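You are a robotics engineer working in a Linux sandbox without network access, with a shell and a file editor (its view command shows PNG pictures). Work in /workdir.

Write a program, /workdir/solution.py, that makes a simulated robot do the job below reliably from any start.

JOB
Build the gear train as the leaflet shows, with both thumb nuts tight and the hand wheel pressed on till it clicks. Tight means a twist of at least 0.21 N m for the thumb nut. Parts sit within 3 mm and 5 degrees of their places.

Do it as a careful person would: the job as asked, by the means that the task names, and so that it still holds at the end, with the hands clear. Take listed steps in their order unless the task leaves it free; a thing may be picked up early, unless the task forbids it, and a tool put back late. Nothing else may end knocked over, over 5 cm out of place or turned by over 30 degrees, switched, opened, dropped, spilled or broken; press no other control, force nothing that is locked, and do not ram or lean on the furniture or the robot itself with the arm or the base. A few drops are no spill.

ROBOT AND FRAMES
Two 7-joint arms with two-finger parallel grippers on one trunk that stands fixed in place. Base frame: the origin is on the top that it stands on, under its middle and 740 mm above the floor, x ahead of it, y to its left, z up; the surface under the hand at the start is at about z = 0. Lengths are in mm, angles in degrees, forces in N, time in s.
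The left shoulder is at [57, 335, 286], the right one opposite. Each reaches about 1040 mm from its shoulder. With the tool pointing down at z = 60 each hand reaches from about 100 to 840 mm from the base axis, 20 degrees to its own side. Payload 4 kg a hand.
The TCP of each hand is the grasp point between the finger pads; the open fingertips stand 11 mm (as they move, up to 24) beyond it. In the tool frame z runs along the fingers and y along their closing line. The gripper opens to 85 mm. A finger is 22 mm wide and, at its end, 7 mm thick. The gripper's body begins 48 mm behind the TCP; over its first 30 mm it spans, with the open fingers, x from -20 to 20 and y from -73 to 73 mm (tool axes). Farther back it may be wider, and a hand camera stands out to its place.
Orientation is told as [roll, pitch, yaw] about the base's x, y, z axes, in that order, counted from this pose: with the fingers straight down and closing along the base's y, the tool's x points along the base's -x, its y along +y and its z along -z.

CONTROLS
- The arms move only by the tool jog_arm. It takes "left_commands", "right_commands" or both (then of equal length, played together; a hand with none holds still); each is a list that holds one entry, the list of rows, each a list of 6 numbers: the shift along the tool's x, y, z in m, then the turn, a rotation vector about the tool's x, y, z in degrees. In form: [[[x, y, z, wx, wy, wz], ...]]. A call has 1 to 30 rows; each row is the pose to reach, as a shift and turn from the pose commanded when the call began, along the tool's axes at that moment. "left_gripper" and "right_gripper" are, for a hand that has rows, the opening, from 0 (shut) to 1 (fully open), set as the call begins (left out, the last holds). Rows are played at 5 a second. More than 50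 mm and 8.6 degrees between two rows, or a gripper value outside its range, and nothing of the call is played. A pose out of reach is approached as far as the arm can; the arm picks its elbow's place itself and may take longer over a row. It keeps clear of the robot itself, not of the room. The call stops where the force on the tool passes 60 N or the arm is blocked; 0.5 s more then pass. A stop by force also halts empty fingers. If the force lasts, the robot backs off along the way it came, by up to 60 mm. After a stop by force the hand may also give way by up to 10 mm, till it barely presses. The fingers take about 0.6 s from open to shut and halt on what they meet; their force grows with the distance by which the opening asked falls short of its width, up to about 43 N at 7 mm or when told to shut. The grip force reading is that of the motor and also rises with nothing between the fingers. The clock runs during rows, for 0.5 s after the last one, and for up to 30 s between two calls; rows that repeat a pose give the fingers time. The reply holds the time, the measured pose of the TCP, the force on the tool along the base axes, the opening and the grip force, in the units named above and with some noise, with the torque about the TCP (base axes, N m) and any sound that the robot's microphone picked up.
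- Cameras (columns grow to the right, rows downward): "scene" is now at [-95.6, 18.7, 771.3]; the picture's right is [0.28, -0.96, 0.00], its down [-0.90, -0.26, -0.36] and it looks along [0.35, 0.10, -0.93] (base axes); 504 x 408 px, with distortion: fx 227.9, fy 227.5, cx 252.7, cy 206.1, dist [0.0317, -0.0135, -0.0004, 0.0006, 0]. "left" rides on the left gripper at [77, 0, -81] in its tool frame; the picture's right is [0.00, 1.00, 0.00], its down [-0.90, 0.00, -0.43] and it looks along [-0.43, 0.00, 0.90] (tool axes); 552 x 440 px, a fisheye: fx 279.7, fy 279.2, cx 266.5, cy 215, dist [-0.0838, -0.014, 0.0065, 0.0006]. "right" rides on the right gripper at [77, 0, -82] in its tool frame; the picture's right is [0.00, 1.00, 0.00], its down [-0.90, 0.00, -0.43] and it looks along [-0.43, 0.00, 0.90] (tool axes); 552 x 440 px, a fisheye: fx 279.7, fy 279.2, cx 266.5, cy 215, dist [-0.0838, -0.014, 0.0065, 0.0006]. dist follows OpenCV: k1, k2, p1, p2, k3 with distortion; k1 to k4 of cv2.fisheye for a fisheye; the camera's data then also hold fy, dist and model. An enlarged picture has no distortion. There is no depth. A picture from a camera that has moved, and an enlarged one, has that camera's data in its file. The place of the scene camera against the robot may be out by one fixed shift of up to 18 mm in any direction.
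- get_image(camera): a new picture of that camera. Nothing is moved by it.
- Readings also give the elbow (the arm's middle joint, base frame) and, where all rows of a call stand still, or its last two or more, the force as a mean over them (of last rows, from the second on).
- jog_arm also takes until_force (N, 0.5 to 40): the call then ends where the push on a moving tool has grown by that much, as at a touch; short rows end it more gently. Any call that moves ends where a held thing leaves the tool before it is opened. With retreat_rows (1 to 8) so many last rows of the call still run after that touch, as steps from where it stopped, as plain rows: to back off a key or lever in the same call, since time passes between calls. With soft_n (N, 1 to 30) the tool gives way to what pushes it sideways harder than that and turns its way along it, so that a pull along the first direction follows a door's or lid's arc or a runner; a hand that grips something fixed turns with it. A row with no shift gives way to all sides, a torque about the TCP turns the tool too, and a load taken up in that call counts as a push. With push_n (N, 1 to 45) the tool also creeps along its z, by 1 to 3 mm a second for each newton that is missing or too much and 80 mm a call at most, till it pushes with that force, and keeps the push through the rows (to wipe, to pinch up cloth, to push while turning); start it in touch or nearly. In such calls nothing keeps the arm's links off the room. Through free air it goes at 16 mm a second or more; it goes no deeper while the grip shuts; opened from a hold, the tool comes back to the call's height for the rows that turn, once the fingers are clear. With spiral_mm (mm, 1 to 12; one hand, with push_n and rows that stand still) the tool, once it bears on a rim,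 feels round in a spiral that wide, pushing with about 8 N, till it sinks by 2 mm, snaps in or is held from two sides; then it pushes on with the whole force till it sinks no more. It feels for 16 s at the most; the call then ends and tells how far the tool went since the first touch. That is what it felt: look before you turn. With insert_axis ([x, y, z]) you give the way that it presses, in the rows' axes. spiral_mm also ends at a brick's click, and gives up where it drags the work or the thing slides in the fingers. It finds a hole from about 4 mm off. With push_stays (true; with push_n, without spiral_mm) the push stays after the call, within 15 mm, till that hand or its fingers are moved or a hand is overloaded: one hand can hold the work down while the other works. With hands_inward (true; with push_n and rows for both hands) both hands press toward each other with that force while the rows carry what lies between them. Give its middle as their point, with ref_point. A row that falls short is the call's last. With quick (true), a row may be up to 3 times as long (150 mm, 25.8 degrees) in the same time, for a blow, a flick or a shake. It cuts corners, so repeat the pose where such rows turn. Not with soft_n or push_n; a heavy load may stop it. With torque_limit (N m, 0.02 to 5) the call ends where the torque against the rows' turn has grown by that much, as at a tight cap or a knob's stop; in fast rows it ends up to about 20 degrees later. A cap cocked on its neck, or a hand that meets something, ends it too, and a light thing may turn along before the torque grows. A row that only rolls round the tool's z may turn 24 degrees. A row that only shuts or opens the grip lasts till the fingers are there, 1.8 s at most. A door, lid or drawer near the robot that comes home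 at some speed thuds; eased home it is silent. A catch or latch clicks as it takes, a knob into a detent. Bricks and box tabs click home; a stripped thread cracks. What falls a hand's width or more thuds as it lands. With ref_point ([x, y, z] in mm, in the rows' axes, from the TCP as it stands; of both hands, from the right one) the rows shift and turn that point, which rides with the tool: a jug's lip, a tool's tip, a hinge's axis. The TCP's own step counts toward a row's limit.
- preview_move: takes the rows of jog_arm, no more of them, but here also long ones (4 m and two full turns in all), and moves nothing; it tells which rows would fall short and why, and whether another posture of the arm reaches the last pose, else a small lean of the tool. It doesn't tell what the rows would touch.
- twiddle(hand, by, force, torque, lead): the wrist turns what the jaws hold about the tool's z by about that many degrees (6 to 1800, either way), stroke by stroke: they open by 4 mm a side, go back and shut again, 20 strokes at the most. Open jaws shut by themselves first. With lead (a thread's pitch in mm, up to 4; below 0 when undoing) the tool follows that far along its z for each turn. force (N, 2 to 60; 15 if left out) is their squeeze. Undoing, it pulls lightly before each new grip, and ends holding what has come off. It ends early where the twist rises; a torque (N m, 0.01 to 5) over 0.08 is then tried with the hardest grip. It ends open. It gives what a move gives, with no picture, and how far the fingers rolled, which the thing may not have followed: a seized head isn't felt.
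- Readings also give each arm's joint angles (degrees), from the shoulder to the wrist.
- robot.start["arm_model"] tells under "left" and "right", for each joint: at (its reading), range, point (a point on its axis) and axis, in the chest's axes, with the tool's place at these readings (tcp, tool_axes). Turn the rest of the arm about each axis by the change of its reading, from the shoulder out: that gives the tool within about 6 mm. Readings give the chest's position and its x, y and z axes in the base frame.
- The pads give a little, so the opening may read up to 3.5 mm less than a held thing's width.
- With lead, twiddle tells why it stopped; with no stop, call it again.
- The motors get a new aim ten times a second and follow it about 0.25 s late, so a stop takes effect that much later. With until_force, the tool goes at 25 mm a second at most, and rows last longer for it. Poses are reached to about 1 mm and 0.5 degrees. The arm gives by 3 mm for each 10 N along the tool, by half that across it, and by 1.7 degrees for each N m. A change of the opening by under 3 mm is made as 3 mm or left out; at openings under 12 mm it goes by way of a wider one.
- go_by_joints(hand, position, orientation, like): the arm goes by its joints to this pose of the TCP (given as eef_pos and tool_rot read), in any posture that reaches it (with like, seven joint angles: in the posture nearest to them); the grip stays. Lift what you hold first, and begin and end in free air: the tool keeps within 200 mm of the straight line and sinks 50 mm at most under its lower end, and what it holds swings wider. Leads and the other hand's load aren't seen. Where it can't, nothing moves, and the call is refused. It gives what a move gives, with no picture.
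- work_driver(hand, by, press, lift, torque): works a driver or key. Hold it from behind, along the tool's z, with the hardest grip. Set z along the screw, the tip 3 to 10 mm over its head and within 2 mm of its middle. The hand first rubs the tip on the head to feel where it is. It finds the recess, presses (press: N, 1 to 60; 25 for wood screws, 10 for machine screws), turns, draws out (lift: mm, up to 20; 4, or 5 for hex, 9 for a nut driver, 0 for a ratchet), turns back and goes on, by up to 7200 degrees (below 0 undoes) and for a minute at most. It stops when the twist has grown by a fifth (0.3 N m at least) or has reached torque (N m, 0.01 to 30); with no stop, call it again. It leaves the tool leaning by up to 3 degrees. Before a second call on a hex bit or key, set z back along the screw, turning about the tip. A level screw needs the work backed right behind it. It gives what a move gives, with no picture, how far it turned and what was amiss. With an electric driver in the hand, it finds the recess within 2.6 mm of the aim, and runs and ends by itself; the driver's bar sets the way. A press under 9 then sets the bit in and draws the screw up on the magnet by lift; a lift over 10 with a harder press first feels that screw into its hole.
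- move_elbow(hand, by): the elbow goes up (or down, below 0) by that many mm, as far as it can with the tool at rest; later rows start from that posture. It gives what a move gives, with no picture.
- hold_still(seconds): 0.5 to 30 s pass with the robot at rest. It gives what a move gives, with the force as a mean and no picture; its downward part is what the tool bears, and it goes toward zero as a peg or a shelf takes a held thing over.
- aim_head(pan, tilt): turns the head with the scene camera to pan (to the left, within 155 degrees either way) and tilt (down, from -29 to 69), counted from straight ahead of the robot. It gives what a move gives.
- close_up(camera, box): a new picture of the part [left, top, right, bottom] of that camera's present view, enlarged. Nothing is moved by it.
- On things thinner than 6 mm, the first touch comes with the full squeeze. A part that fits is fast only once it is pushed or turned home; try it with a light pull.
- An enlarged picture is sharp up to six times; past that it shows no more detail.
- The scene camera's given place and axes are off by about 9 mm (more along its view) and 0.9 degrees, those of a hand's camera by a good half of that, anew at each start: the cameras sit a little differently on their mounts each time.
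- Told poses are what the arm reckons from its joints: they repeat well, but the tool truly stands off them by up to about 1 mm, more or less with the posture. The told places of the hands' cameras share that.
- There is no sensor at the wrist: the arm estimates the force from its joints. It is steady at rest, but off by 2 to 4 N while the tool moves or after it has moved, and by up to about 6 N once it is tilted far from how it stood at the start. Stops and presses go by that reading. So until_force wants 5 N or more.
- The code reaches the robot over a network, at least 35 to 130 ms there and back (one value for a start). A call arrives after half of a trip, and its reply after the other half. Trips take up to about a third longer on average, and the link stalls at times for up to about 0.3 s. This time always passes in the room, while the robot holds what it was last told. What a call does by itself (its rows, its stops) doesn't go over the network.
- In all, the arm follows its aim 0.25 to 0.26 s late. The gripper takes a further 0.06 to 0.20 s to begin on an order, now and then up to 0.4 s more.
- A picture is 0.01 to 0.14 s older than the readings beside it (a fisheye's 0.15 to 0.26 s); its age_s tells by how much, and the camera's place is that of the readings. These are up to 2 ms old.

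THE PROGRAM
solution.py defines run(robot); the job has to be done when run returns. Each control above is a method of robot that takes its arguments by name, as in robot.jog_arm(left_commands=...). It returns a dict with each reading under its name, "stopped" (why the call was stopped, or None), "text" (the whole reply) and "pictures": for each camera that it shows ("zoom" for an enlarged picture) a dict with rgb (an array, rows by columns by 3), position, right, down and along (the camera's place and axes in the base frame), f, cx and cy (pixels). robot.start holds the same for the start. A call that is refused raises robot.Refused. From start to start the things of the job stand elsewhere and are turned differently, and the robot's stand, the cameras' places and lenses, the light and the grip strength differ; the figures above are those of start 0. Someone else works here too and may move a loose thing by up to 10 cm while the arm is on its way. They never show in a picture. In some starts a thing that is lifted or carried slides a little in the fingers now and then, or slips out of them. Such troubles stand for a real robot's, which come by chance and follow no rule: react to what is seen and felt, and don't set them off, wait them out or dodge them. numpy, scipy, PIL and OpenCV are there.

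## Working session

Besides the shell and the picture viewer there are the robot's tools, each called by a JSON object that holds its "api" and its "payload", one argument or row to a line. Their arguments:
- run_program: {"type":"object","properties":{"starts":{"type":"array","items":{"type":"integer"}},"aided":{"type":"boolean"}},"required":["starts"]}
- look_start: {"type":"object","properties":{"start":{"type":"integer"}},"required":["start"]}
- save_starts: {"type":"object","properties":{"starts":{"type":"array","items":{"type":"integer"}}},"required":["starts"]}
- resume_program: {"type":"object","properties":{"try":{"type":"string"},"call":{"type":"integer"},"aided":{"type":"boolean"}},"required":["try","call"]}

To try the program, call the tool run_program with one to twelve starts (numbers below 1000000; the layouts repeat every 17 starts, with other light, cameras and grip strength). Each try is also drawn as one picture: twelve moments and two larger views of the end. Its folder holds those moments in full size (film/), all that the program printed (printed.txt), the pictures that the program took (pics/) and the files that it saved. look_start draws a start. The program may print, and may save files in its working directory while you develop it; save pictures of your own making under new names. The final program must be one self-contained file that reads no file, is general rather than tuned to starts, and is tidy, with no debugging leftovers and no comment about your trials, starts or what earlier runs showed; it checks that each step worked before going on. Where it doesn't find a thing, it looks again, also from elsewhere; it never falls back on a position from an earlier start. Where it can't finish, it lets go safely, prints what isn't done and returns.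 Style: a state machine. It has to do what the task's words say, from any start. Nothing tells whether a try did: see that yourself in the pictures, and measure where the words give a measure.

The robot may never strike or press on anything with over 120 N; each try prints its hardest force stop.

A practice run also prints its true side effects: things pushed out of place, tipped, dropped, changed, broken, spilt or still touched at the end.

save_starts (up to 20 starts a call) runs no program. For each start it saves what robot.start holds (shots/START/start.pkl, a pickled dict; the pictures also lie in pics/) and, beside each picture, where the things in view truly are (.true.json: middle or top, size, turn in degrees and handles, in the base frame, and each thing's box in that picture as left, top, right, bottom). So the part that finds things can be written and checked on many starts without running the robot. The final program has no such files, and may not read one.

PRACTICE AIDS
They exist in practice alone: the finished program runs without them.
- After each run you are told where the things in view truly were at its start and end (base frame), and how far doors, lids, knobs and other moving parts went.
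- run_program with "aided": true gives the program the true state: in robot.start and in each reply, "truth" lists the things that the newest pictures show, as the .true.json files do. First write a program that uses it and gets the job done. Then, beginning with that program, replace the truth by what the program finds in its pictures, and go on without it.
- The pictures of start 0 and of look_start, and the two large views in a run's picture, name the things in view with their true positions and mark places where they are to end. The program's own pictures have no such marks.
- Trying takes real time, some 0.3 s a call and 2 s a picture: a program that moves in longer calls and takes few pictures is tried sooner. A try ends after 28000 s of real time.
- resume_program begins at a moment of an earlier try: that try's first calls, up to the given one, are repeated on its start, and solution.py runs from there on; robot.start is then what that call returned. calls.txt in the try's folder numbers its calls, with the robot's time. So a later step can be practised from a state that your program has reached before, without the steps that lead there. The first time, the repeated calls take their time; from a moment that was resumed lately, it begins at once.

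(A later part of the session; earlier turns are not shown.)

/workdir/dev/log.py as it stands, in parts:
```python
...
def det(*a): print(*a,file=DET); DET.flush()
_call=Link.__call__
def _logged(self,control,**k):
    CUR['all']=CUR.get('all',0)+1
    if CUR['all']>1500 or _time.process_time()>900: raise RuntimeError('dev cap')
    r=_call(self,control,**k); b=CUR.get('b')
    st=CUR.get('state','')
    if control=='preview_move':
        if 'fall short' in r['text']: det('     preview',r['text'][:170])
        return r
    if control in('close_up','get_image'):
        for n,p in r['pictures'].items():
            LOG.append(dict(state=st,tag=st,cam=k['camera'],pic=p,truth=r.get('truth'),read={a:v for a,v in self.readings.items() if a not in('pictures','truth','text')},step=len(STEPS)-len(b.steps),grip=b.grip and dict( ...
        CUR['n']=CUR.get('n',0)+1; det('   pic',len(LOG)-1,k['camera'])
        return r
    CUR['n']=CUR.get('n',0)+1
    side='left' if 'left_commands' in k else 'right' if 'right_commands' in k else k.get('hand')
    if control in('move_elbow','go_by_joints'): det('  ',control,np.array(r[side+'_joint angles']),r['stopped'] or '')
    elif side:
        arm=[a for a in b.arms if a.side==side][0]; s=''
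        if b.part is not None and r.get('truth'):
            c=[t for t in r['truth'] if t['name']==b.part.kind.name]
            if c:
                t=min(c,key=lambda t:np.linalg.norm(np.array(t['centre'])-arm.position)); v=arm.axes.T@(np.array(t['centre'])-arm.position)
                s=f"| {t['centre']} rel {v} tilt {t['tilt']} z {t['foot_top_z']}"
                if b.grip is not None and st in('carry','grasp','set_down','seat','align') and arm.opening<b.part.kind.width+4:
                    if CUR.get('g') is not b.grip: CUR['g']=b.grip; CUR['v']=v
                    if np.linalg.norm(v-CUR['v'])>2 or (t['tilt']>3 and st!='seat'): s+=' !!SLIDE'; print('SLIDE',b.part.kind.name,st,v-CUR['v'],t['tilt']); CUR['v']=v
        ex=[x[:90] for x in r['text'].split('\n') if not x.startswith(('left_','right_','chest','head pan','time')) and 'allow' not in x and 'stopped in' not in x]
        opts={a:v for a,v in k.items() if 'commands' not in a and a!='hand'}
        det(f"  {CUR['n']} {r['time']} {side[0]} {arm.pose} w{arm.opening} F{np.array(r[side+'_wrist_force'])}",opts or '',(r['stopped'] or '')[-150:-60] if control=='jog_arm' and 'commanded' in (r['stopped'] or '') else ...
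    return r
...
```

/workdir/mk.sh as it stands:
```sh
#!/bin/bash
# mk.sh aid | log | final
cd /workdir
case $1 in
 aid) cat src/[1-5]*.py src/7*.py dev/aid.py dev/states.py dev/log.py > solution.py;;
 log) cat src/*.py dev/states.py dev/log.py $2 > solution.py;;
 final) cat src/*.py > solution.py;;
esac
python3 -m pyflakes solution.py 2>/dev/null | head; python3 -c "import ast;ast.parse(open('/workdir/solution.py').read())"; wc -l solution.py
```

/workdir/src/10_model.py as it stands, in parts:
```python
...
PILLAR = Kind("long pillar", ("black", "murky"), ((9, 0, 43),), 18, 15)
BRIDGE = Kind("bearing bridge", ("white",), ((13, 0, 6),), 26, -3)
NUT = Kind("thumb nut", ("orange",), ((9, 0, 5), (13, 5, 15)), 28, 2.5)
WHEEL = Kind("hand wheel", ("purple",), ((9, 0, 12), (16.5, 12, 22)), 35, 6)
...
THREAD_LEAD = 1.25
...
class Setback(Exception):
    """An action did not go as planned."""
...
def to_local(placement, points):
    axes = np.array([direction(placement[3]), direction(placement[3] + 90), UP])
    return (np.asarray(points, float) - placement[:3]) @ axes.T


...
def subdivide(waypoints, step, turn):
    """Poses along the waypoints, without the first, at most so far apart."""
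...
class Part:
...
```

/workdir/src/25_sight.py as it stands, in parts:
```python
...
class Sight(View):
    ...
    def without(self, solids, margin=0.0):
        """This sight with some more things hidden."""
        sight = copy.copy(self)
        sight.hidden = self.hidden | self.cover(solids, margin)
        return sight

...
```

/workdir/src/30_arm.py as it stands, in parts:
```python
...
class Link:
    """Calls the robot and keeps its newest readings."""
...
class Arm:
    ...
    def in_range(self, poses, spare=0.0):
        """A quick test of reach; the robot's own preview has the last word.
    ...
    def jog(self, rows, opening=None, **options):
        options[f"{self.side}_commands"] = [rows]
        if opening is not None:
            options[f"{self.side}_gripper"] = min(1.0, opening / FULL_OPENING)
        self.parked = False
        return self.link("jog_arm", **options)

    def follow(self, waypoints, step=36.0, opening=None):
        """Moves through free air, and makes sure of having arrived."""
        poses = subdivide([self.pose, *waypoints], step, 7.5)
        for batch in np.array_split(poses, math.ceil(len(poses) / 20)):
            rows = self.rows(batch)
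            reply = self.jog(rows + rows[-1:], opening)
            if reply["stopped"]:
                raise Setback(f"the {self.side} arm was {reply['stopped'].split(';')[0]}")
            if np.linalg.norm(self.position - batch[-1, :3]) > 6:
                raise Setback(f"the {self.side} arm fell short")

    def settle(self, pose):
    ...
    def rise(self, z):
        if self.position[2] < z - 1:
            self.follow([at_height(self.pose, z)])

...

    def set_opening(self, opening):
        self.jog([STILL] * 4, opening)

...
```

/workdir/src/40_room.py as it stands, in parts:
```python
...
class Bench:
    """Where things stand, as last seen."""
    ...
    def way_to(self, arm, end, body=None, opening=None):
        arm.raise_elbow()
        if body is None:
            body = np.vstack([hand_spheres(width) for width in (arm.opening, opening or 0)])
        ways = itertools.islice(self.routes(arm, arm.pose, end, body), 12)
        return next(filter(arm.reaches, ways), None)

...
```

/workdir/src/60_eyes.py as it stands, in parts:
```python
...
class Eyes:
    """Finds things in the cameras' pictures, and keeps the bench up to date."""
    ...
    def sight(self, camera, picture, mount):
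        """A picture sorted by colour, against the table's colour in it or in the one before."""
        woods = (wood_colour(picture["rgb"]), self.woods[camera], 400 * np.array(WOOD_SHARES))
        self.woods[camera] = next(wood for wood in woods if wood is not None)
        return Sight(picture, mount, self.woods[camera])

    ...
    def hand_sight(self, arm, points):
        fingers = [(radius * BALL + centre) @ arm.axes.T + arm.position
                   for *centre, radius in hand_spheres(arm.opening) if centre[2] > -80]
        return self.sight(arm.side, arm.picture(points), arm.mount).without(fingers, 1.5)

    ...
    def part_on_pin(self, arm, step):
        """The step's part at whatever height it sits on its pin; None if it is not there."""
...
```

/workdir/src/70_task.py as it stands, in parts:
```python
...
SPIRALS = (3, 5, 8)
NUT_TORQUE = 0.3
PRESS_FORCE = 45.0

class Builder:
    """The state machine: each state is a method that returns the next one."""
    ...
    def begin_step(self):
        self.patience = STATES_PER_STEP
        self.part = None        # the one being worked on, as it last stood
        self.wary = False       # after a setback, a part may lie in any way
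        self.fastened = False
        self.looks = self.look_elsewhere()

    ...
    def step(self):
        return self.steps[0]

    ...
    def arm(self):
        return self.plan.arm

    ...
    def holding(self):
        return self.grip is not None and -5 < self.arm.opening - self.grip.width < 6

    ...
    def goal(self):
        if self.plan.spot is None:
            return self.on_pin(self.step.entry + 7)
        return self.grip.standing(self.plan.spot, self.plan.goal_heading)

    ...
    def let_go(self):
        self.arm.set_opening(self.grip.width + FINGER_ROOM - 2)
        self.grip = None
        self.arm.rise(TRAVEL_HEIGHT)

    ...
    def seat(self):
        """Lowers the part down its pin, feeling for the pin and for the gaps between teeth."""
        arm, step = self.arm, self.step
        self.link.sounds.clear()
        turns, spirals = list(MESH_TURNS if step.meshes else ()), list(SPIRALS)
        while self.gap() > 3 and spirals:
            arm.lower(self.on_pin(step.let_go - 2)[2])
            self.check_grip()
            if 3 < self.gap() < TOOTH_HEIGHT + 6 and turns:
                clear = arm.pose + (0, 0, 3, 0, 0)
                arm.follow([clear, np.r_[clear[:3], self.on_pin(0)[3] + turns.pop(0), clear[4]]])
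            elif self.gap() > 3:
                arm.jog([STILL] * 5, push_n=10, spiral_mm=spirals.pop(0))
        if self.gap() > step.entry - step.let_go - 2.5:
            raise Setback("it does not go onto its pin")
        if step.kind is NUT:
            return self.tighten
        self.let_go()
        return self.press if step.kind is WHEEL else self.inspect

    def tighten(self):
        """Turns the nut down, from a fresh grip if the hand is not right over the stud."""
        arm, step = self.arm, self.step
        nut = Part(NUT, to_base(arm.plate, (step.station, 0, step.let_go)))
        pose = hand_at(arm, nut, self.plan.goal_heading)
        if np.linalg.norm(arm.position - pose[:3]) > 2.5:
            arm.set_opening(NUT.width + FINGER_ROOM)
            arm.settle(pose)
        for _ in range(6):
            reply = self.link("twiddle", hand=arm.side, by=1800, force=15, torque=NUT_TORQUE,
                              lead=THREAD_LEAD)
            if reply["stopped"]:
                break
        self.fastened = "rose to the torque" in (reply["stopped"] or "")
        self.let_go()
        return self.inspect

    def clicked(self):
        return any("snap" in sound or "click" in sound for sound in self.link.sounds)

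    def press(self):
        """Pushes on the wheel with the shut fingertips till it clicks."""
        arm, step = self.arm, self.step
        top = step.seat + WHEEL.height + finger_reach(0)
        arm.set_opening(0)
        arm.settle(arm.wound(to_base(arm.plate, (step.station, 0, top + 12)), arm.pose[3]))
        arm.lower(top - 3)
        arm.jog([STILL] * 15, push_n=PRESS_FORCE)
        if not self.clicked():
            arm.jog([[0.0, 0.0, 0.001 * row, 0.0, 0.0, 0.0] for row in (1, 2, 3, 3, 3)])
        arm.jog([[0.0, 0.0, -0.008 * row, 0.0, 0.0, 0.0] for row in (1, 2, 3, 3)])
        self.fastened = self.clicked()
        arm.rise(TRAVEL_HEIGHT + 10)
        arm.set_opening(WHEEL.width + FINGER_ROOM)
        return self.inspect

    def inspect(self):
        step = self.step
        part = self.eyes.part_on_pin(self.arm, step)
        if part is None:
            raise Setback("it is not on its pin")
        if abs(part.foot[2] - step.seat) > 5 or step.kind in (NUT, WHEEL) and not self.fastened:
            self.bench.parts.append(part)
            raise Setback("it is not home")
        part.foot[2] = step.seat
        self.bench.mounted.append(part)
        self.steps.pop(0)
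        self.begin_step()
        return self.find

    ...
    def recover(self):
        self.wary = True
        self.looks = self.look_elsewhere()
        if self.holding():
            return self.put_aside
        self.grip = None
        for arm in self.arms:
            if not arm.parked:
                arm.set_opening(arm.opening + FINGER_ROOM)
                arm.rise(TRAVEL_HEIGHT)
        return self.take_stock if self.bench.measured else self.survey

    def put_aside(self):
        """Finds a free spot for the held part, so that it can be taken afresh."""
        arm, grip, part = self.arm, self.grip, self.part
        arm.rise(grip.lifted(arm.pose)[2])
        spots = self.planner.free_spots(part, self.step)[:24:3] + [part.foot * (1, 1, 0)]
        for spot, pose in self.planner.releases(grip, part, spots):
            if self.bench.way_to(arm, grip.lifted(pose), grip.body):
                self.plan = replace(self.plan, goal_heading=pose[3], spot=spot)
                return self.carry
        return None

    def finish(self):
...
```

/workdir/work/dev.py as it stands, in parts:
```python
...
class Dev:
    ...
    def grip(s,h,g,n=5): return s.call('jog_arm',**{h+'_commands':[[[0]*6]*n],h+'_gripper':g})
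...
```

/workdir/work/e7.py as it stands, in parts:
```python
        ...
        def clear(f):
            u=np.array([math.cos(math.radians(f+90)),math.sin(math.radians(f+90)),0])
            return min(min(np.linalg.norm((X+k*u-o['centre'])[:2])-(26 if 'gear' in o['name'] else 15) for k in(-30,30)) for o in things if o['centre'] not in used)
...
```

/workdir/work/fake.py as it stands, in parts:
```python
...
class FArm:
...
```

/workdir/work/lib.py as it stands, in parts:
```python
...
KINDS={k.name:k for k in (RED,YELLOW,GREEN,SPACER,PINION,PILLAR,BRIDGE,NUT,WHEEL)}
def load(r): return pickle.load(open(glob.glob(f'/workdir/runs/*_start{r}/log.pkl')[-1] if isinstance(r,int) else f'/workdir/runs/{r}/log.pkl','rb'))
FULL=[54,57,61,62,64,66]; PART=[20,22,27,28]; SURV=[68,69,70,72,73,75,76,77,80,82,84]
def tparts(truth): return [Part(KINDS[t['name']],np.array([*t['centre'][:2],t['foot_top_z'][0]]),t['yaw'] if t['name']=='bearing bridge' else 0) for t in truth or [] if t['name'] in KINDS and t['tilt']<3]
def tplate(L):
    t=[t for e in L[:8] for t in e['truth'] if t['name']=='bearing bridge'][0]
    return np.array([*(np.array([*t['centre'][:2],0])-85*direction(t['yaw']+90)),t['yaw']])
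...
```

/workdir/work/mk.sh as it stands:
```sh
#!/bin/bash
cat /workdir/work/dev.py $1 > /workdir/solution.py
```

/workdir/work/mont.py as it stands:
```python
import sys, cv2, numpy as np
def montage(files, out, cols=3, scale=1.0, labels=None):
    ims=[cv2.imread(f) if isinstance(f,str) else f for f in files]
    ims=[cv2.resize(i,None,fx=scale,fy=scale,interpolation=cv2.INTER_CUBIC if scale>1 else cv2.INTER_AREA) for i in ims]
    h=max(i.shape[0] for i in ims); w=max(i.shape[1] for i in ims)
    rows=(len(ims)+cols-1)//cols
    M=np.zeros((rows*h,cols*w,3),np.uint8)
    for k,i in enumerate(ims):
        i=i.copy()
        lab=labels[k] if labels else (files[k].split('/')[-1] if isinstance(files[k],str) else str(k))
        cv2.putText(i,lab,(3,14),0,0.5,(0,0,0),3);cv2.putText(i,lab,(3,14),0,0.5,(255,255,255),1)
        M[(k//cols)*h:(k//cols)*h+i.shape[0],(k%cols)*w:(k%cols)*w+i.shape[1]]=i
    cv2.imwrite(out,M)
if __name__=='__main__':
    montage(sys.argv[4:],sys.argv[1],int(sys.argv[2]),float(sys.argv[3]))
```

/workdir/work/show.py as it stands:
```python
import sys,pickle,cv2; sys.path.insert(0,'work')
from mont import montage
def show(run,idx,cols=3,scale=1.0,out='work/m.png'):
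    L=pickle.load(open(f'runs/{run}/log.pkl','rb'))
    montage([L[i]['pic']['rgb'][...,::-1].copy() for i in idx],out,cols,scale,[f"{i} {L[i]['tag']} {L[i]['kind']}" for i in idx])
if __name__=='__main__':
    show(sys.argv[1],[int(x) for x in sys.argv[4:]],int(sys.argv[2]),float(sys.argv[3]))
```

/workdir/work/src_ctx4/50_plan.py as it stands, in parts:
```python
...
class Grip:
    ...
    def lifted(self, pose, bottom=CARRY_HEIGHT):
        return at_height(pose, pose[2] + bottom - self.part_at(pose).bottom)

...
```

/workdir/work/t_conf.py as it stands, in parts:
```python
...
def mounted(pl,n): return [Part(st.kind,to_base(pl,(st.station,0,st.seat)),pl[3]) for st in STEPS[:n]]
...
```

```bash
cd /workdir; python3 work/show.py 018_start121 4 0.55 45 50 52 51; grep -n "twiddle" runs/018_start132/calls.txt | cut -c1-150; tail -12 runs/018_start132/calls.txt | cut -c1-120
```

```text
322:322 567.4 s twiddle
323:323 640.5 s twiddle
324:324 678.0 s twiddle
363:363 791.6 s twiddle
364:364 851.4 s twiddle
365:365 913.2 s twiddle
393 964.1 s jog_arm
394 967.7 s jog_arm
395 969.1 s jog_arm
396 970.1 s jog_arm
397 971.9 s jog_arm
398 973.0 s hold_still
399 973.1 s close_up
400 973.4 s preview_move
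401 977.6 s jog_arm
402 981.6 s jog_arm
403 985.6 s jog_arm
404 986.5 s move_elbow
```

View /workdir/work/m.png

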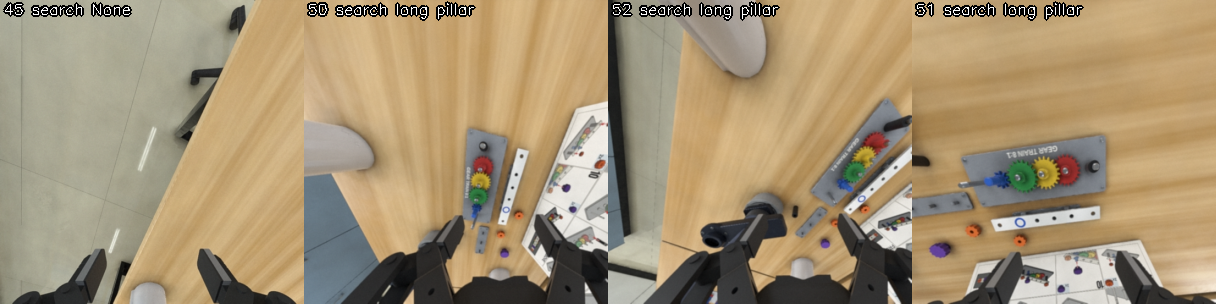

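```bash
cd /workdir; cat > solution.py <<'E'
import numpy as np
def run(robot):
    def show(tag,r):
        t=[t for t in r.get('truth') or [] if t['name']=='thumb nut' and abs(t['centre'][0]-231)<5]
        print(tag,r['right_tool_rot'],'T',r['right_wrist_torque'],'w',r['right_gripper_width'],[(x['yaw'],x['centre'][2]) for x in t],r['stopped'] or '')
    show('start',robot.start)
    r=robot.jog_arm(right_commands=[[[0]*6]*5],right_gripper=0); show('grip',r)
    for i in range(10):
        r=robot.jog_arm(right_commands=[[[0,0,0,0,0,-0.4]]*4]); show('undo',r)
    r=robot.jog_arm(right_commands=[[[0,0,0,0,0,-3]]*4]); show('undo3',r)
    r=robot.jog_arm(right_commands=[[[0,0,0,0,0,-3]]*4]); show('undo3',r)
    for i in range(14):
        r=robot.jog_arm(right_commands=[[[0,0,0,0,0,1.2]]*4]); show('do',r)
E
```

```text
(no output)
```

{"api": "resume_program", "payload": {
  "try": "018_start132",
  "call": 365,
  "aided": true
}}

```text
start 132: the program ran to its end; ended at 952 s after 27 calls; force stops 0; side effects: gt nut1 is still touched; picture: runs/019_start132/film.png
truly, at the start (base frame, mm): red gear middle [413.0, 397.0, 20.0], turned -112.0 degrees; yellow gear middle [524.0, 175.0, 20.0], turned -134.0 degrees; green gear middle [425.0, 261.0, 15.0], turned 136.0 degrees; short spacer middle [497.0, 238.0, 5.0], turned -7.0 degrees; blue pinion middle [107.0, -203.0, 32.0], turned -163.0 degrees; long pillar middle [267.0, -60.0, 21.0], turned 31.0 degrees; long pillar middle [144.0, -152.0, 21.0], turned -119.0 degrees; bearing bridge middle [361.0, 64.0, 19.0], turned -135.0 degrees; thumb nut middle [226.0, -97.0, 8.0], turned -119.0 degrees; thumb nut middle [123.0, 34.0, 8.0], turned -50.0 degrees; hand wheel middle [195.0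, 163.0, 11.0], turned -32.0 degrees; leaflet middle [417.0, -105.0, 133.0], turned -137.0 degrees; cordless heat gun power switch middle [694.0, -314.0, 195.0], turned to -12.0 degrees (shut -12.0, open 12.0)
truly, at the end (base frame, mm): red gear middle [338.0, 162.0, 32.0], turned -82.0 degrees; yellow gear middle [314.0, 136.0, 32.0], turned -58.0 degrees; green gear middle [288.0, 111.0, 37.0], turned -146.0 degrees; short spacer middle [288.0, 111.0, 17.0], turned 54.0 degrees; blue pinion middle [262.0, 86.0, 44.0], turned 119.0 degrees; long pillar middle [369.0, 193.0, 31.0], turned 165.0 degrees; bearing bridge middle [301.0, 124.0, 56.0], turned -135.0 degrees; thumb nut middle [370.0, 193.0, 66.0], turned 137.0 degrees; thumb nut middle [231.0, 54.0, 66.0], turned -84.0 degrees; hand wheel middle [195.0, 163.0, 11.0], turned -32.0 degrees; leaflet middle [417.0, -105.0, 133.0], turned -137.0 degrees
truly, parts that move: cordless heat gun power switch turns from -12 (shut) to 12 (open) degrees: -12 at the start, -12 to -12 on the way, -12 at the end
start [-0.4, -1.0, -153.5] T [-0.1, -0.11, -0.16] w 39.5 [(-82.0, 66.0)] the twist at the wrist rose to the torque asked for
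grip [-0.3, -1.0, -153.5] T [0.34, 0.04, -0.05] w 26.5 [(-82.0, 66.0)] 
undo [-0.3, -0.9, -153.2] T [-0.4, -0.22, -0.42] w 26.8 [(-82.0, 66.0)] 
undo [-0.2, -0.9, -152.9] T [0.31, 0.01, -0.11] w 26.8 [(-81.0, 66.0)] 
undo [-0.4, -0.7, -152.5] T [-0.13, -0.32, -0.04] w 26.8 [(-81.0, 66.0)] 
undo [-0.3, -0.8, -152.1] T [-0.38, -0.22, -0.48] w 26.8 [(-81.0, 66.0)] 
undo [-0.2, -0.8, -151.8] T [-0.26, -0.1, -0.45] w 26.8 [(-81.0, 66.0)] 
undo [-0.2, -0.8, -151.4] T [-0.17, 0.05, -0.47] w 26.8 [(-81.0, 66.0)] 
undo [-0.2, -0.9, -151.0] T [0.03, -0.08, -0.59] w 26.8 [(-80.0, 66.0)] 
undo [-0.2, -0.9, -150.6] T [0.36, 0.14, -0.09] w 26.8 [(-80.0, 66.0)] 
undo [-0.2, -1.0, -150.2] T [-0.17, -0.3, -0.36] w 26.8 [(-80.0, 66.0)] 
undo [-0.3, -0.9, -149.8] T [-0.35, -0.28, -0.31] w 26.8 [(-79.0, 66.0)] 
undo3 [-0.3, -0.9, -146.8] T [-0.3, -0.14, -0.12] w 26.8 [(-77.0, 66.0)] 
undo3 [-0.3, -0.9, -143.7] T [-0.39, -0.04, 0.03] w 26.8 [(-74.0, 66.0)] 
do [-0.4, -0.9, -144.1] T [-0.3, -0.22, 0.14] w 26.8 [(-74.0, 66.0)] 
do [-0.4, -0.8, -145.4] T [-0.12, -0.11, 0.25] w 26.8 [(-74.0, 66.0)] 
do [-0.4, -0.8, -146.6] T [0.1, -0.06, 0.17] w 26.5 [(-75.0, 66.0)] 
do [-0.4, -0.8, -147.6] T [-0.14, 0.12, -0.18] w 26.8 [(-75.0, 66.0)] 
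do [-0.3, -0.9, -148.8] T [-0.46, -0.12, -0.11] w 26.8 [(-76.0, 66.0)] 
do [-0.3, -0.9, -150.0] T [0.08, 0.1, 0.25] w 26.8 [(-77.0, 66.0)] 
do [-0.2, -0.9, -151.1] T [-0.48, 0.1, -0.07] w 26.8 [(-78.0, 66.0)] 
do [-0.2, -0.9, -152.2] T [0.39, 0.09, 0.21] w 26.8 [(-79.0, 66.0)] 
do [-0.1, -0.9, -153.6] T [-0.27, -0.16, 0.1] w 26.8 [(-80.0, 66.0)] 
do [-0.3, -0.7, -154.7] T [0.05, 0.1, 0.1] w 26.8 [(-80.0, 66.0)] 
do [-0.3, -0.9, -155.8] T [0.31, 0.04, 0.1] w 26.8 [(-81.0, 66.0)] 
do [-0.3, -0.9, -157.1] T [-0.29, 0.0, 0.34] w 26.8 [(-82.0, 66.0)] 
do [-0.3, -0.9, -158.1] T [0.04, 0.15, 0.16] w 26.8 [(-83.0, 66.0)] 
do [-0.2, -0.9, -159.4] T [0.48, 0.03, 0.31] w 27.3 [(-84.0, 66.0)]
```

```bash
cd /workdir; cat > solution.py <<'E'
import numpy as np,re
def run(robot):
    def show(tag,r0):
        rs=[robot.hold_still(seconds=0.5) for _ in range(12)]; r=rs[-1]
        T=np.array([x['right_wrist_torque'][2] for x in rs])
        t=[t for t in r0.get('truth') or [] if t['name']=='thumb nut' and abs(t['centre'][0]-231)<5]
        print(tag,r['right_tool_rot'][2],'T %.3f sd %.2f'%(T.mean(),T.std()),'w',r['right_gripper_width'],[(x['yaw'],x['centre'][2]) for x in t],r0['stopped'] or '',re.findall('heard.*',r0['text']))
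    show('start',robot.start)
    r=robot.jog_arm(right_commands=[[[0]*6]*5],right_gripper=0); show('grip',r)
    for i in range(6):
        r=robot.jog_arm(right_commands=[[[0,0,0,0,0,0.8]]*4]); show('do',r)
    for i in range(14):
        r=robot.jog_arm(right_commands=[[[0,0,0,0,0,3]]*4]); show('do3',r)
E
```

```text
(no output)
```

{"api": "resume_program", "payload": {
  "try": "018_start132",
  "call": 365,
  "aided": true
}}

```text
start 132: the program ran to its end; ended at 1237 s after 285 calls; force stops 0; side effects: gt nut1 is still touched; picture: runs/020_start132/film.png
truly, at the start (base frame, mm): red gear middle [413.0, 397.0, 20.0], turned -112.0 degrees; yellow gear middle [524.0, 175.0, 20.0], turned -134.0 degrees; green gear middle [425.0, 261.0, 15.0], turned 136.0 degrees; short spacer middle [497.0, 238.0, 5.0], turned -7.0 degrees; blue pinion middle [107.0, -203.0, 32.0], turned -163.0 degrees; long pillar middle [267.0, -60.0, 21.0], turned 31.0 degrees; long pillar middle [144.0, -152.0, 21.0], turned -119.0 degrees; bearing bridge middle [361.0, 64.0, 19.0], turned -135.0 degrees; thumb nut middle [226.0, -97.0, 8.0], turned -119.0 degrees; thumb nut middle [123.0, 34.0, 8.0], turned -50.0 degrees; hand wheel middle [195.0, 163.0, 11.0], turned -32.0 degrees; leaflet middle [417.0, -105.0, 133.0], turned -137.0 degrees; cordless heat gun power switch middle [694.0, -314.0, 195.0], turned to -12.0 degrees (shut -12.0, open 12.0)
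truly, at the end (base frame, mm): red gear middle [338.0, 162.0, 32.0], turned -82.0 degrees; yellow gear middle [314.0, 136.0, 32.0], turned -58.0 degrees; green gear middle [288.0, 111.0, 37.0], turned -146.0 degrees; blue pinion middle [262.0, 86.0, 44.0], turned 119.0 degrees; long pillar middle [369.0, 193.0, 31.0], turned 165.0 degrees; long pillar middle [231.0, 54.0, 31.0], turned -178.0 degrees; bearing bridge middle [301.0, 124.0, 56.0], turned -135.0 degrees; thumb nut middle [370.0, 193.0, 66.0], turned 138.0 degrees; thumb nut middle [231.0, 54.0, 66.0], turned -97.0 degrees; hand wheel middle [195.0, 163.0, 11.0], turned -32.0 degrees; leaflet middle [417.0, -105.0, 133.0], turned -137.0 degrees
truly, parts that move: cordless heat gun power switch turns from -12 (shut) to 12 (open) degrees: -12 at the start, -12 to -12 on the way, -12 at the end
start -153.5 T -0.157 sd 0.01 w 39.5 [(-82.0, 66.0)] the twist at the wrist rose to the torque asked for []
grip -153.5 T 0.011 sd 0.06 w 26.5 [(-82.0, 66.0)]  []
do -154.0 T -0.031 sd 0.12 w 26.5 [(-82.0, 66.0)]  []
do -154.9 T -0.043 sd 0.14 w 26.8 [(-82.0, 66.0)]  []
do -155.4 T -0.021 sd 0.13 w 26.8 [(-82.0, 66.0)]  []
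do -156.2 T -0.086 sd 0.11 w 26.8 [(-83.0, 66.0)]  []
do -157.0 T 0.001 sd 0.12 w 26.8 [(-83.0, 66.0)]  []
do -157.7 T 0.001 sd 0.11 w 26.8 [(-84.0, 66.0)]  []
do3 -160.8 T 0.112 sd 0.13 w 26.8 [(-86.0, 66.0)]  []
do3 -163.9 T 0.114 sd 0.11 w 26.8 [(-89.0, 66.0)]  []
do3 -166.7 T 0.144 sd 0.11 w 26.8 [(-91.0, 66.0)]  []
do3 -169.8 T 0.154 sd 0.11 w 26.8 [(-94.0, 66.0)]  []
do3 -172.8 T 0.138 sd 0.06 w 27.3 [(-96.0, 66.0)]  []
do3 -175.7 T 0.106 sd 0.06 w 27.3 [(-97.0, 66.0)]  []
do3 -178.8 T 0.055 sd 0.06 w 27.6 [(-98.0, 66.0)]  []
do3 178.2 T 0.109 sd 0.07 w 27.6 [(-98.0, 66.0)]  []
do3 174.9 T 0.007 sd 0.06 w 28.1 [(-99.0, 66.0)]  []
do3 171.7 T -0.092 sd 0.07 w 28.1 [(-99.0, 66.0)]  []
do3 168.9 T -0.082 sd 0.09 w 28.1 [(-99.0, 66.0)]  []
do3 165.6 T -0.224 sd 0.07 w 27.6 [(-99.0, 66.0)]  []
do3 162.9 T -0.275 sd 0.09 w 27.6 [(-99.0, 66.0)]  []
do3 159.5 T -0.224 sd 0.09 w 27.3 [(-98.0, 66.0)]  []
```

```bash
cd /workdir; cat > solution.py <<'E'
import numpy as np,re
def run(robot):
    for T in (0.1,0.15,0.21,0.3,0.3,0.38,0.45,0.6,0.9):
        r=robot.twiddle(hand='right',by=1800 if T==0.1 else 300,force=15,torque=T,lead=1.25)
        t=[t for t in r.get('truth') or [] if t['name']=='thumb nut' and abs(t['centre'][0]-231)<5]
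        print(T,r['right_tool_rot'][2],[(x['yaw'],x['centre'][2]) for x in t],[x for x in r['text'].split('\n') if not x.startswith(('left_','right_','chest','head pan'))])
E
```

```text
(no output)
```

{"api": "resume_program", "payload": {
  "try": "018_start132",
  "call": 364,
  "aided": true
}}

```text
start 132: the program ran to its end; ended at 1054 s after 9 calls; force stops 0; side effects: none; picture: runs/021_start132/film.png
truly, at the start (base frame, mm): red gear middle [413.0, 397.0, 20.0], turned -112.0 degrees; yellow gear middle [524.0, 175.0, 20.0], turned -134.0 degrees; green gear middle [425.0, 261.0, 15.0], turned 136.0 degrees; short spacer middle [497.0, 238.0, 5.0], turned -7.0 degrees; blue pinion middle [107.0, -203.0, 32.0], turned -163.0 degrees; long pillar middle [267.0, -60.0, 21.0], turned 31.0 degrees; long pillar middle [144.0, -152.0, 21.0], turned -119.0 degrees; bearing bridge middle [361.0, 64.0, 19.0], turned -135.0 degrees; thumb nut middle [226.0, -97.0, 8.0], turned -119.0 degrees; thumb nut middle [123.0, 34.0, 8.0], turned -50.0 degrees; hand wheel middle [195.0, 163.0, 11.0], turned -32.0 degrees; leaflet middle [417.0, -105.0, 133.0], turned -137.0 degrees; cordless heat gun power switch middle [694.0, -314.0, 195.0], turned to -12.0 degrees (shut -12.0, open 12.0)
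truly, at the end (base frame, mm): red gear middle [338.0, 162.0, 32.0], turned -82.0 degrees; yellow gear middle [314.0, 136.0, 32.0], turned -58.0 degrees; green gear middle [288.0, 111.0, 37.0], turned -146.0 degrees; short spacer middle [288.0, 111.0, 17.0], turned 54.0 degrees; blue pinion middle [262.0, 86.0, 44.0], turned 119.0 degrees; long pillar middle [369.0, 193.0, 31.0], turned 165.0 degrees; long pillar middle [231.0, 54.0, 31.0], turned -178.0 degrees; bearing bridge middle [301.0, 124.0, 56.0], turned -135.0 degrees; thumb nut middle [370.0, 193.0, 66.0], turned 137.0 degrees; thumb nut middle [231.0, 54.0, 66.0], turned -98.0 degrees; hand wheel middle [195.0, 163.0, 11.0], turned -32.0 degrees; leaflet middle [417.0, -105.0, 133.0], turned -137.0 degrees
truly, parts that move: cordless heat gun power switch turns from -12 (shut) to 12 (open) degrees: -12 at the start, -12 to -12 on the way, -12 at the end
0.1 112.5 [(-56.0, 66.0)] ['time: 903.9', 'fingers rolled: 501.0', 'strokes: 5', 'stopped: the twist at the wrist rose to the torque asked for']
0.15 105.1 [(-72.0, 66.0)] ['time: 915.4', 'fingers rolled: 1.0', 'strokes: 2', 'stopped: the twist at the wrist rose to the torque asked for']
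0.21 105.4 [(-74.0, 66.0)] ['time: 926.8', 'fingers rolled: 0.0', 'strokes: 2', 'stopped: the twist at the wrist rose to the torque asked for']
0.3 104.0 [(-76.0, 66.0)] ['time: 938.2', 'fingers rolled: 1.0', 'strokes: 2', 'stopped: the twist at the wrist rose to the torque asked for']
0.3 103.5 [(-77.0, 66.0)] ['time: 949.6', 'fingers rolled: 0.0', 'strokes: 2', 'stopped: the twist at the wrist rose to the torque asked for']
0.38 100.1 [(-80.0, 66.0)] ['time: 961.2', 'fingers rolled: 1.0', 'strokes: 2', 'stopped: the twist at the wrist rose to the torque asked for']
0.45 92.5 [(-88.0, 66.0)] ['time: 972.9', 'fingers rolled: 1.0', 'strokes: 2', 'stopped: the twist at the wrist rose to the torque asked for']
0.6 83.8 [(-92.0, 66.0)] ['time: 984.7', 'fingers rolled: 6.0', 'strokes: 2', 'stopped: the twist at the wrist rose to the torque asked for']
0.9 -24.4 [(-98.0, 66.0)] ['time: 1053.5', 'fingers rolled: 300.0', 'strokes: 8']
```

```bash
cd /workdir; python3 - <<'E'
def sub(f,a,b):
    s=open(f).read(); assert s.count(a)==1,(f,a,s.count(a)); open(f,'w').write(s.replace(a,b))
f='src/30_arm.py'
sub(f,'''            rows = self.rows(batch)
            reply = self.jog(rows + rows[-1:], opening)
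            if reply["stopped"]:
                raise Setback(f"the {self.side} arm was {reply['stopped'].split(';')[0]}")
            if np.linalg.norm(self.position - batch[-1, :3]) > 6:
                raise Setback(f"the {self.side} arm fell short")
''','''            if not (self.arrives(batch, opening) or self.arrives(batch[-1:], opening)):
                raise Setback(f"the {self.side} arm fell short")

    def arrives(self, poses, opening):
        rows = self.rows(poses)
        stopped = self.jog(rows + rows[-1:], opening)["stopped"]
        if stopped:
            raise Setback(f"the {self.side} arm was {stopped.split(';')[0]}")
        return np.linalg.norm(self.position - poses[-1, :3]) < 5
''')
sub(f,'''    def set_opening(self, opening):''','''    def twist(self, by, torque):
        """Turns a nut down; tells whether the torque was reached."""
        stopped = self.link("twiddle", hand=self.side, by=by, force=15, torque=torque,
                            lead=THREAD_LEAD)["stopped"]
        if stopped and "rose to the torque" not in stopped:
            raise Setback(f"the turning stopped: {stopped}")
        return bool(stopped)

    def set_opening(self, opening):''')
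f='src/70_task.py'
sub(f,'NUT_TORQUE = 0.3\n','SNUG_TORQUE, FIRM_TORQUE = 0.3, 0.42     # N m\n')
sub(f,'''        self.fastened = False
        self.looks''','''        self.at_pin = False     # from lowering the part onto its pin till the look at it there
        self.tightened = False
        self.link.sounds.clear()
        self.looks''')
sub(f,'''        self.link.sounds.clear()
        turns''','''        self.at_pin = True
        turns''')
sub(f,'''        for _ in range(6):
            reply = self.link("twiddle", hand=arm.side, by=1800, force=15, torque=NUT_TORQUE,
                              lead=THREAD_LEAD)
            if reply["stopped"]:
                break
        self.fastened = "rose to the torque" in (reply["stopped"] or "")
        self.let_go()
''','''        snug = any(arm.twist(1800, SNUG_TORQUE) for _ in range(5))
        self.tightened = snug and (arm.twist(90, FIRM_TORQUE) or arm.twist(720, SNUG_TORQUE))
        self.let_go()
''')
sub(f,'''        self.fastened = self.clicked()
''','')
sub(f,'''        step = self.step
        part = self.eyes.part_on_pin(self.arm, step)
''','''        step = self.step
        self.at_pin = False
        part = self.eyes.part_on_pin(self.arm, step)
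''')
sub(f,'''        if abs(part.foot[2] - step.seat) > 5 or step.kind in (NUT, WHEEL) and not self.fastened:
''','''        fastened = {NUT: self.tightened, WHEEL: self.clicked()}.get(step.kind, True)
        if abs(part.foot[2] - step.seat) > 5 or not fastened:
''')
sub(f,'''        return self.take_stock if self.bench.measured else self.survey
''','''        if self.at_pin:
            return self.inspect
        return self.take_stock if self.bench.measured else self.survey
''')
sub(f,'''        arm, grip, part = self.arm, self.grip, self.part
        arm.rise(''','''        arm, grip, part = self.arm, self.grip, self.part
        self.at_pin = False
        arm.rise(''')
E
./mk.sh log; grep -l "left the tool" runs/*/detail.txt; for f in $(grep -l "left the tool" runs/*/detail.txt); do echo == $f; grep -m1 -B4 -A1 "left the tool" $f | cut -c1-260; done; grep -c SLIDE runs/01[578]*/detail.txt
```

```text
1823 solution.py
runs/012_start47/detail.txt
runs/014_start28/detail.txt
runs/015_start54/detail.txt
runs/015_start62/detail.txt
runs/017_start112/detail.txt
runs/018_start121/detail.txt
== runs/012_start47/detail.txt
  277 418.8 l [ 143.9 -152.1   38.7  -75.     0.2] w18.1 F[ 0.5 -1.2 -2.4] {'left_gripper': 0.0}   | [143.0, -152.0, 21.0] rel [-0.4  0.9 17.7] tilt 0 z [0.0, 43.0]
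  278 420.8 l [ 143.9 -151.6  136.8  -75.     0.1] w18.1 F[-0.5 -0.4 -0.9]    | [143.0, -152.0, 119.0] rel [ 0.1  1.  17.8] tilt 0 z [98.0, 141.0]
CARRY long pillar cpu 7
  281 423.7 l [ 197.8  -25.7  137.2 -111.9    0.3] w0.0 F[ 1.6 -1.1 -1.6]  stopped in row 6 (left hand): the held thi ['heard: thud'] | [190.0, -103.0, 9.0] rel [ 74.  -22.  128.5] tilt 91 z [-3.0, 21.0] !!SLIDE
SETBACK the left arm was stopped in row 6 (left hand): the held thing left the tool; the commanded pose is now the measured one
RECOVER long pillar cpu 7
== runs/014_start28/detail.txt
  211 375.5 r [257.9 217.5  38.3 105.    0. ] w18.0 F[-0.8  0.2  1. ] {'right_gripper': 0.0}   | [258.0, 217.0, 21.0] rel [-0.5  0.1 17.3] tilt 0 z [0.0, 43.0]
  212 377.3 r [257.9 216.3 137.9 105.    0.3] w17.3 F[ 1.2  0.8 -1.3]    | [258.0, 216.0, 121.0] rel [-0.4 -0.1 16.9] tilt 1 z [99.0, 142.0]
CARRY long pillar cpu 7
  215 380.3 r [321.1 204.3 136.1  71.4  -0.2] w0.0 F[-1.4  1.1  0.5]  stopped in row 5 (right hand): the held thi ['heard: thud'] | [291.0, 250.0, 11.0] rel [ 34.1 -42.7 125.1] tilt 83 z [-3.0, 25.0] !!SLIDE
SETBACK the right arm was stopped in row 5 (right hand): the held thing left the tool; the commanded pose is now the measured one
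RECOVER long pillar cpu 7
== runs/015_start54/detail.txt
  394 600.2 r [ 48.  201.3 124.5 210.2   0.3] w28.0 F[ 0.3  0.2 -1.8]    | [49.0, 201.0, 106.0] rel [-0.8 -0.7 18.5] tilt 0 z [98.0, 113.0]
CARRY thumb nut cpu 5
  397 604.6 r [124.4 147.3 123.9 125.5   0.1] w28.0 F[ 0.6 -0.3  0.4]    | [125.0, 147.0, 105.0] rel [-0.6  0.2 18.9] tilt 0 z [98.0, 113.0]
  398 605.6 r [139.  137.  124.6 109.2   0.5] w0.0 F[-0.2 -1.6  0.6]  stopped in row 3 (right hand): the held thi ['heard: thud'] | [122.0, 143.0, 9.0] rel [ 10.2 -13.5 115.8] tilt 9 z [-2.0, 19.0] !!SLIDE
SETBACK the right arm was stopped in row 3 (right hand): the held thing left the tool; the commanded pose is now the measured one
RECOVER thumb nut cpu 5
== runs/015_start62/detail.txt
  172 252.5 l [  42.7 -180.2  100.  -134.7   -0.2] w28.4 F[0.  0.4 1.3]    | [43.0, -180.0, 32.0] rel [-0.1  0.  68. ] tilt 0 z [0.0, 64.0]
  173 255.0 l [  42.6 -180.2   66.1 -134.7   -0.2] w28.4 F[-1.1 -1.2  0.2] {'until_force': 9.0}   | [43.0, -180.0, 32.0] rel [-0.3 -0.1 34.1] tilt 0 z [0.0, 64.0]
  174 256.8 l [  42.8 -180.3   66.2 -134.8    0.1] w12.1 F[-0.5 -2.3  0.6] {'left_gripper': 0.0}   | [43.0, -180.0, 32.0] rel [-0.4  0.  34.2] tilt 0 z [0.0, 64.0]
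  177 259.3 l [  42.8 -180.   154.3 -134.7    0.3] w0.0 F[-0.4 -0.4  0.1]  stopped in row 5 (left hand): the held thi  | [41.0, -180.0, 32.0] rel [  0.6   1.7 122.3] tilt 1 z [0.0, 64.0]
SETBACK the left arm was stopped in row 5 (left hand): the held thing left the tool; the commanded pose is now the measured one
RECOVER blue pinion cpu 2
== runs/017_start112/detail.txt
  93 170.4 r [233.3 220.7  76.3  74.9  -0.2] w30.8 F[ 0.1  0.3 -0.1]    | [233.0, 219.0, 20.0] rel [-1.5  0.1 56.3] tilt 0 z [0.0, 40.0]
  94 172.8 r [233.2 219.9  45.4  74.9  -0.2] w30.8 F[-0.4 -1.3  2. ] {'until_force': 9.0}   | [233.0, 219.0, 20.0] rel [-0.8 -0.  25.4] tilt 0 z [0.0, 40.0]
  95 174.6 r [233.2 219.9  45.5  74.9  -0.2] w14.0 F[-0.3 -1.1  2. ] {'right_gripper': 0.0}   | [233.0, 219.0, 20.0] rel [-0.8 -0.  25.5] tilt 0 z [0.0, 40.0]
  96 176.2 r [233.5 220.1 142.7  74.9  -0.2] w0.0 F[ 0.4 -0.4 -0.1]  stopped in row 6 (right hand): the held thi  | [282.0, 213.0, 20.0] rel [  6.2  48.5 122.8] tilt 0 z [0.0, 40.0]
SETBACK the right arm was stopped in row 6 (right hand): the held thing left the tool
RECOVER yellow gear cpu 9
== runs/018_start121/detail.txt
  264 483.0 r [139.1 131.   39.7  85.1  -0.2] w18.2 F[-0.3  1.3  1.9] {'right_gripper': 0.0}   | [139.0, 132.0, 21.0] rel [ 1.1 -0.2 18.7] tilt 0 z [0.0, 43.0]
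  265 484.8 r [138.3 131.  138.   85.1  -0.2] w18.2 F[-1.7  0.4  0. ]    | [139.0, 132.0, 120.0] rel [ 1.1  0.6 18. ] tilt 0 z [98.0, 141.0]
CARRY long pillar cpu 17
  266 486.5 r [177.2  56.5 137.9  58.4   0.1] w0.0 F[-1.2  0.3 -0.7]  stopped in row 5 (right hand): the held thi ['heard: thud'] | [124.0, 102.0, 8.0] rel [ 10.7 -69.2 129.9] tilt 90 z [-3.0, 20.0] !!SLIDE
SETBACK the right arm was stopped in row 5 (right hand): the held thing left the tool
RECOVER long pillar cpu 17
runs/015_start54/detail.txt:2
runs/015_start57/detail.txt:0
runs/015_start61/detail.txt:0
runs/015_start62/detail.txt:0
runs/015_start64/detail.txt:2
runs/015_start66/detail.txt:0
runs/017_start100/detail.txt:0
runs/017_start102/detail.txt:0
runs/017_start105/detail.txt:0
runs/017_start112/detail.txt:1
runs/018_start120/detail.txt:0
runs/018_start121/detail.txt:3
runs/018_start122/detail.txt:0
runs/018_start126/detail.txt:0
runs/018_start130/detail.txt:0
runs/018_start132/detail.txt:2
```

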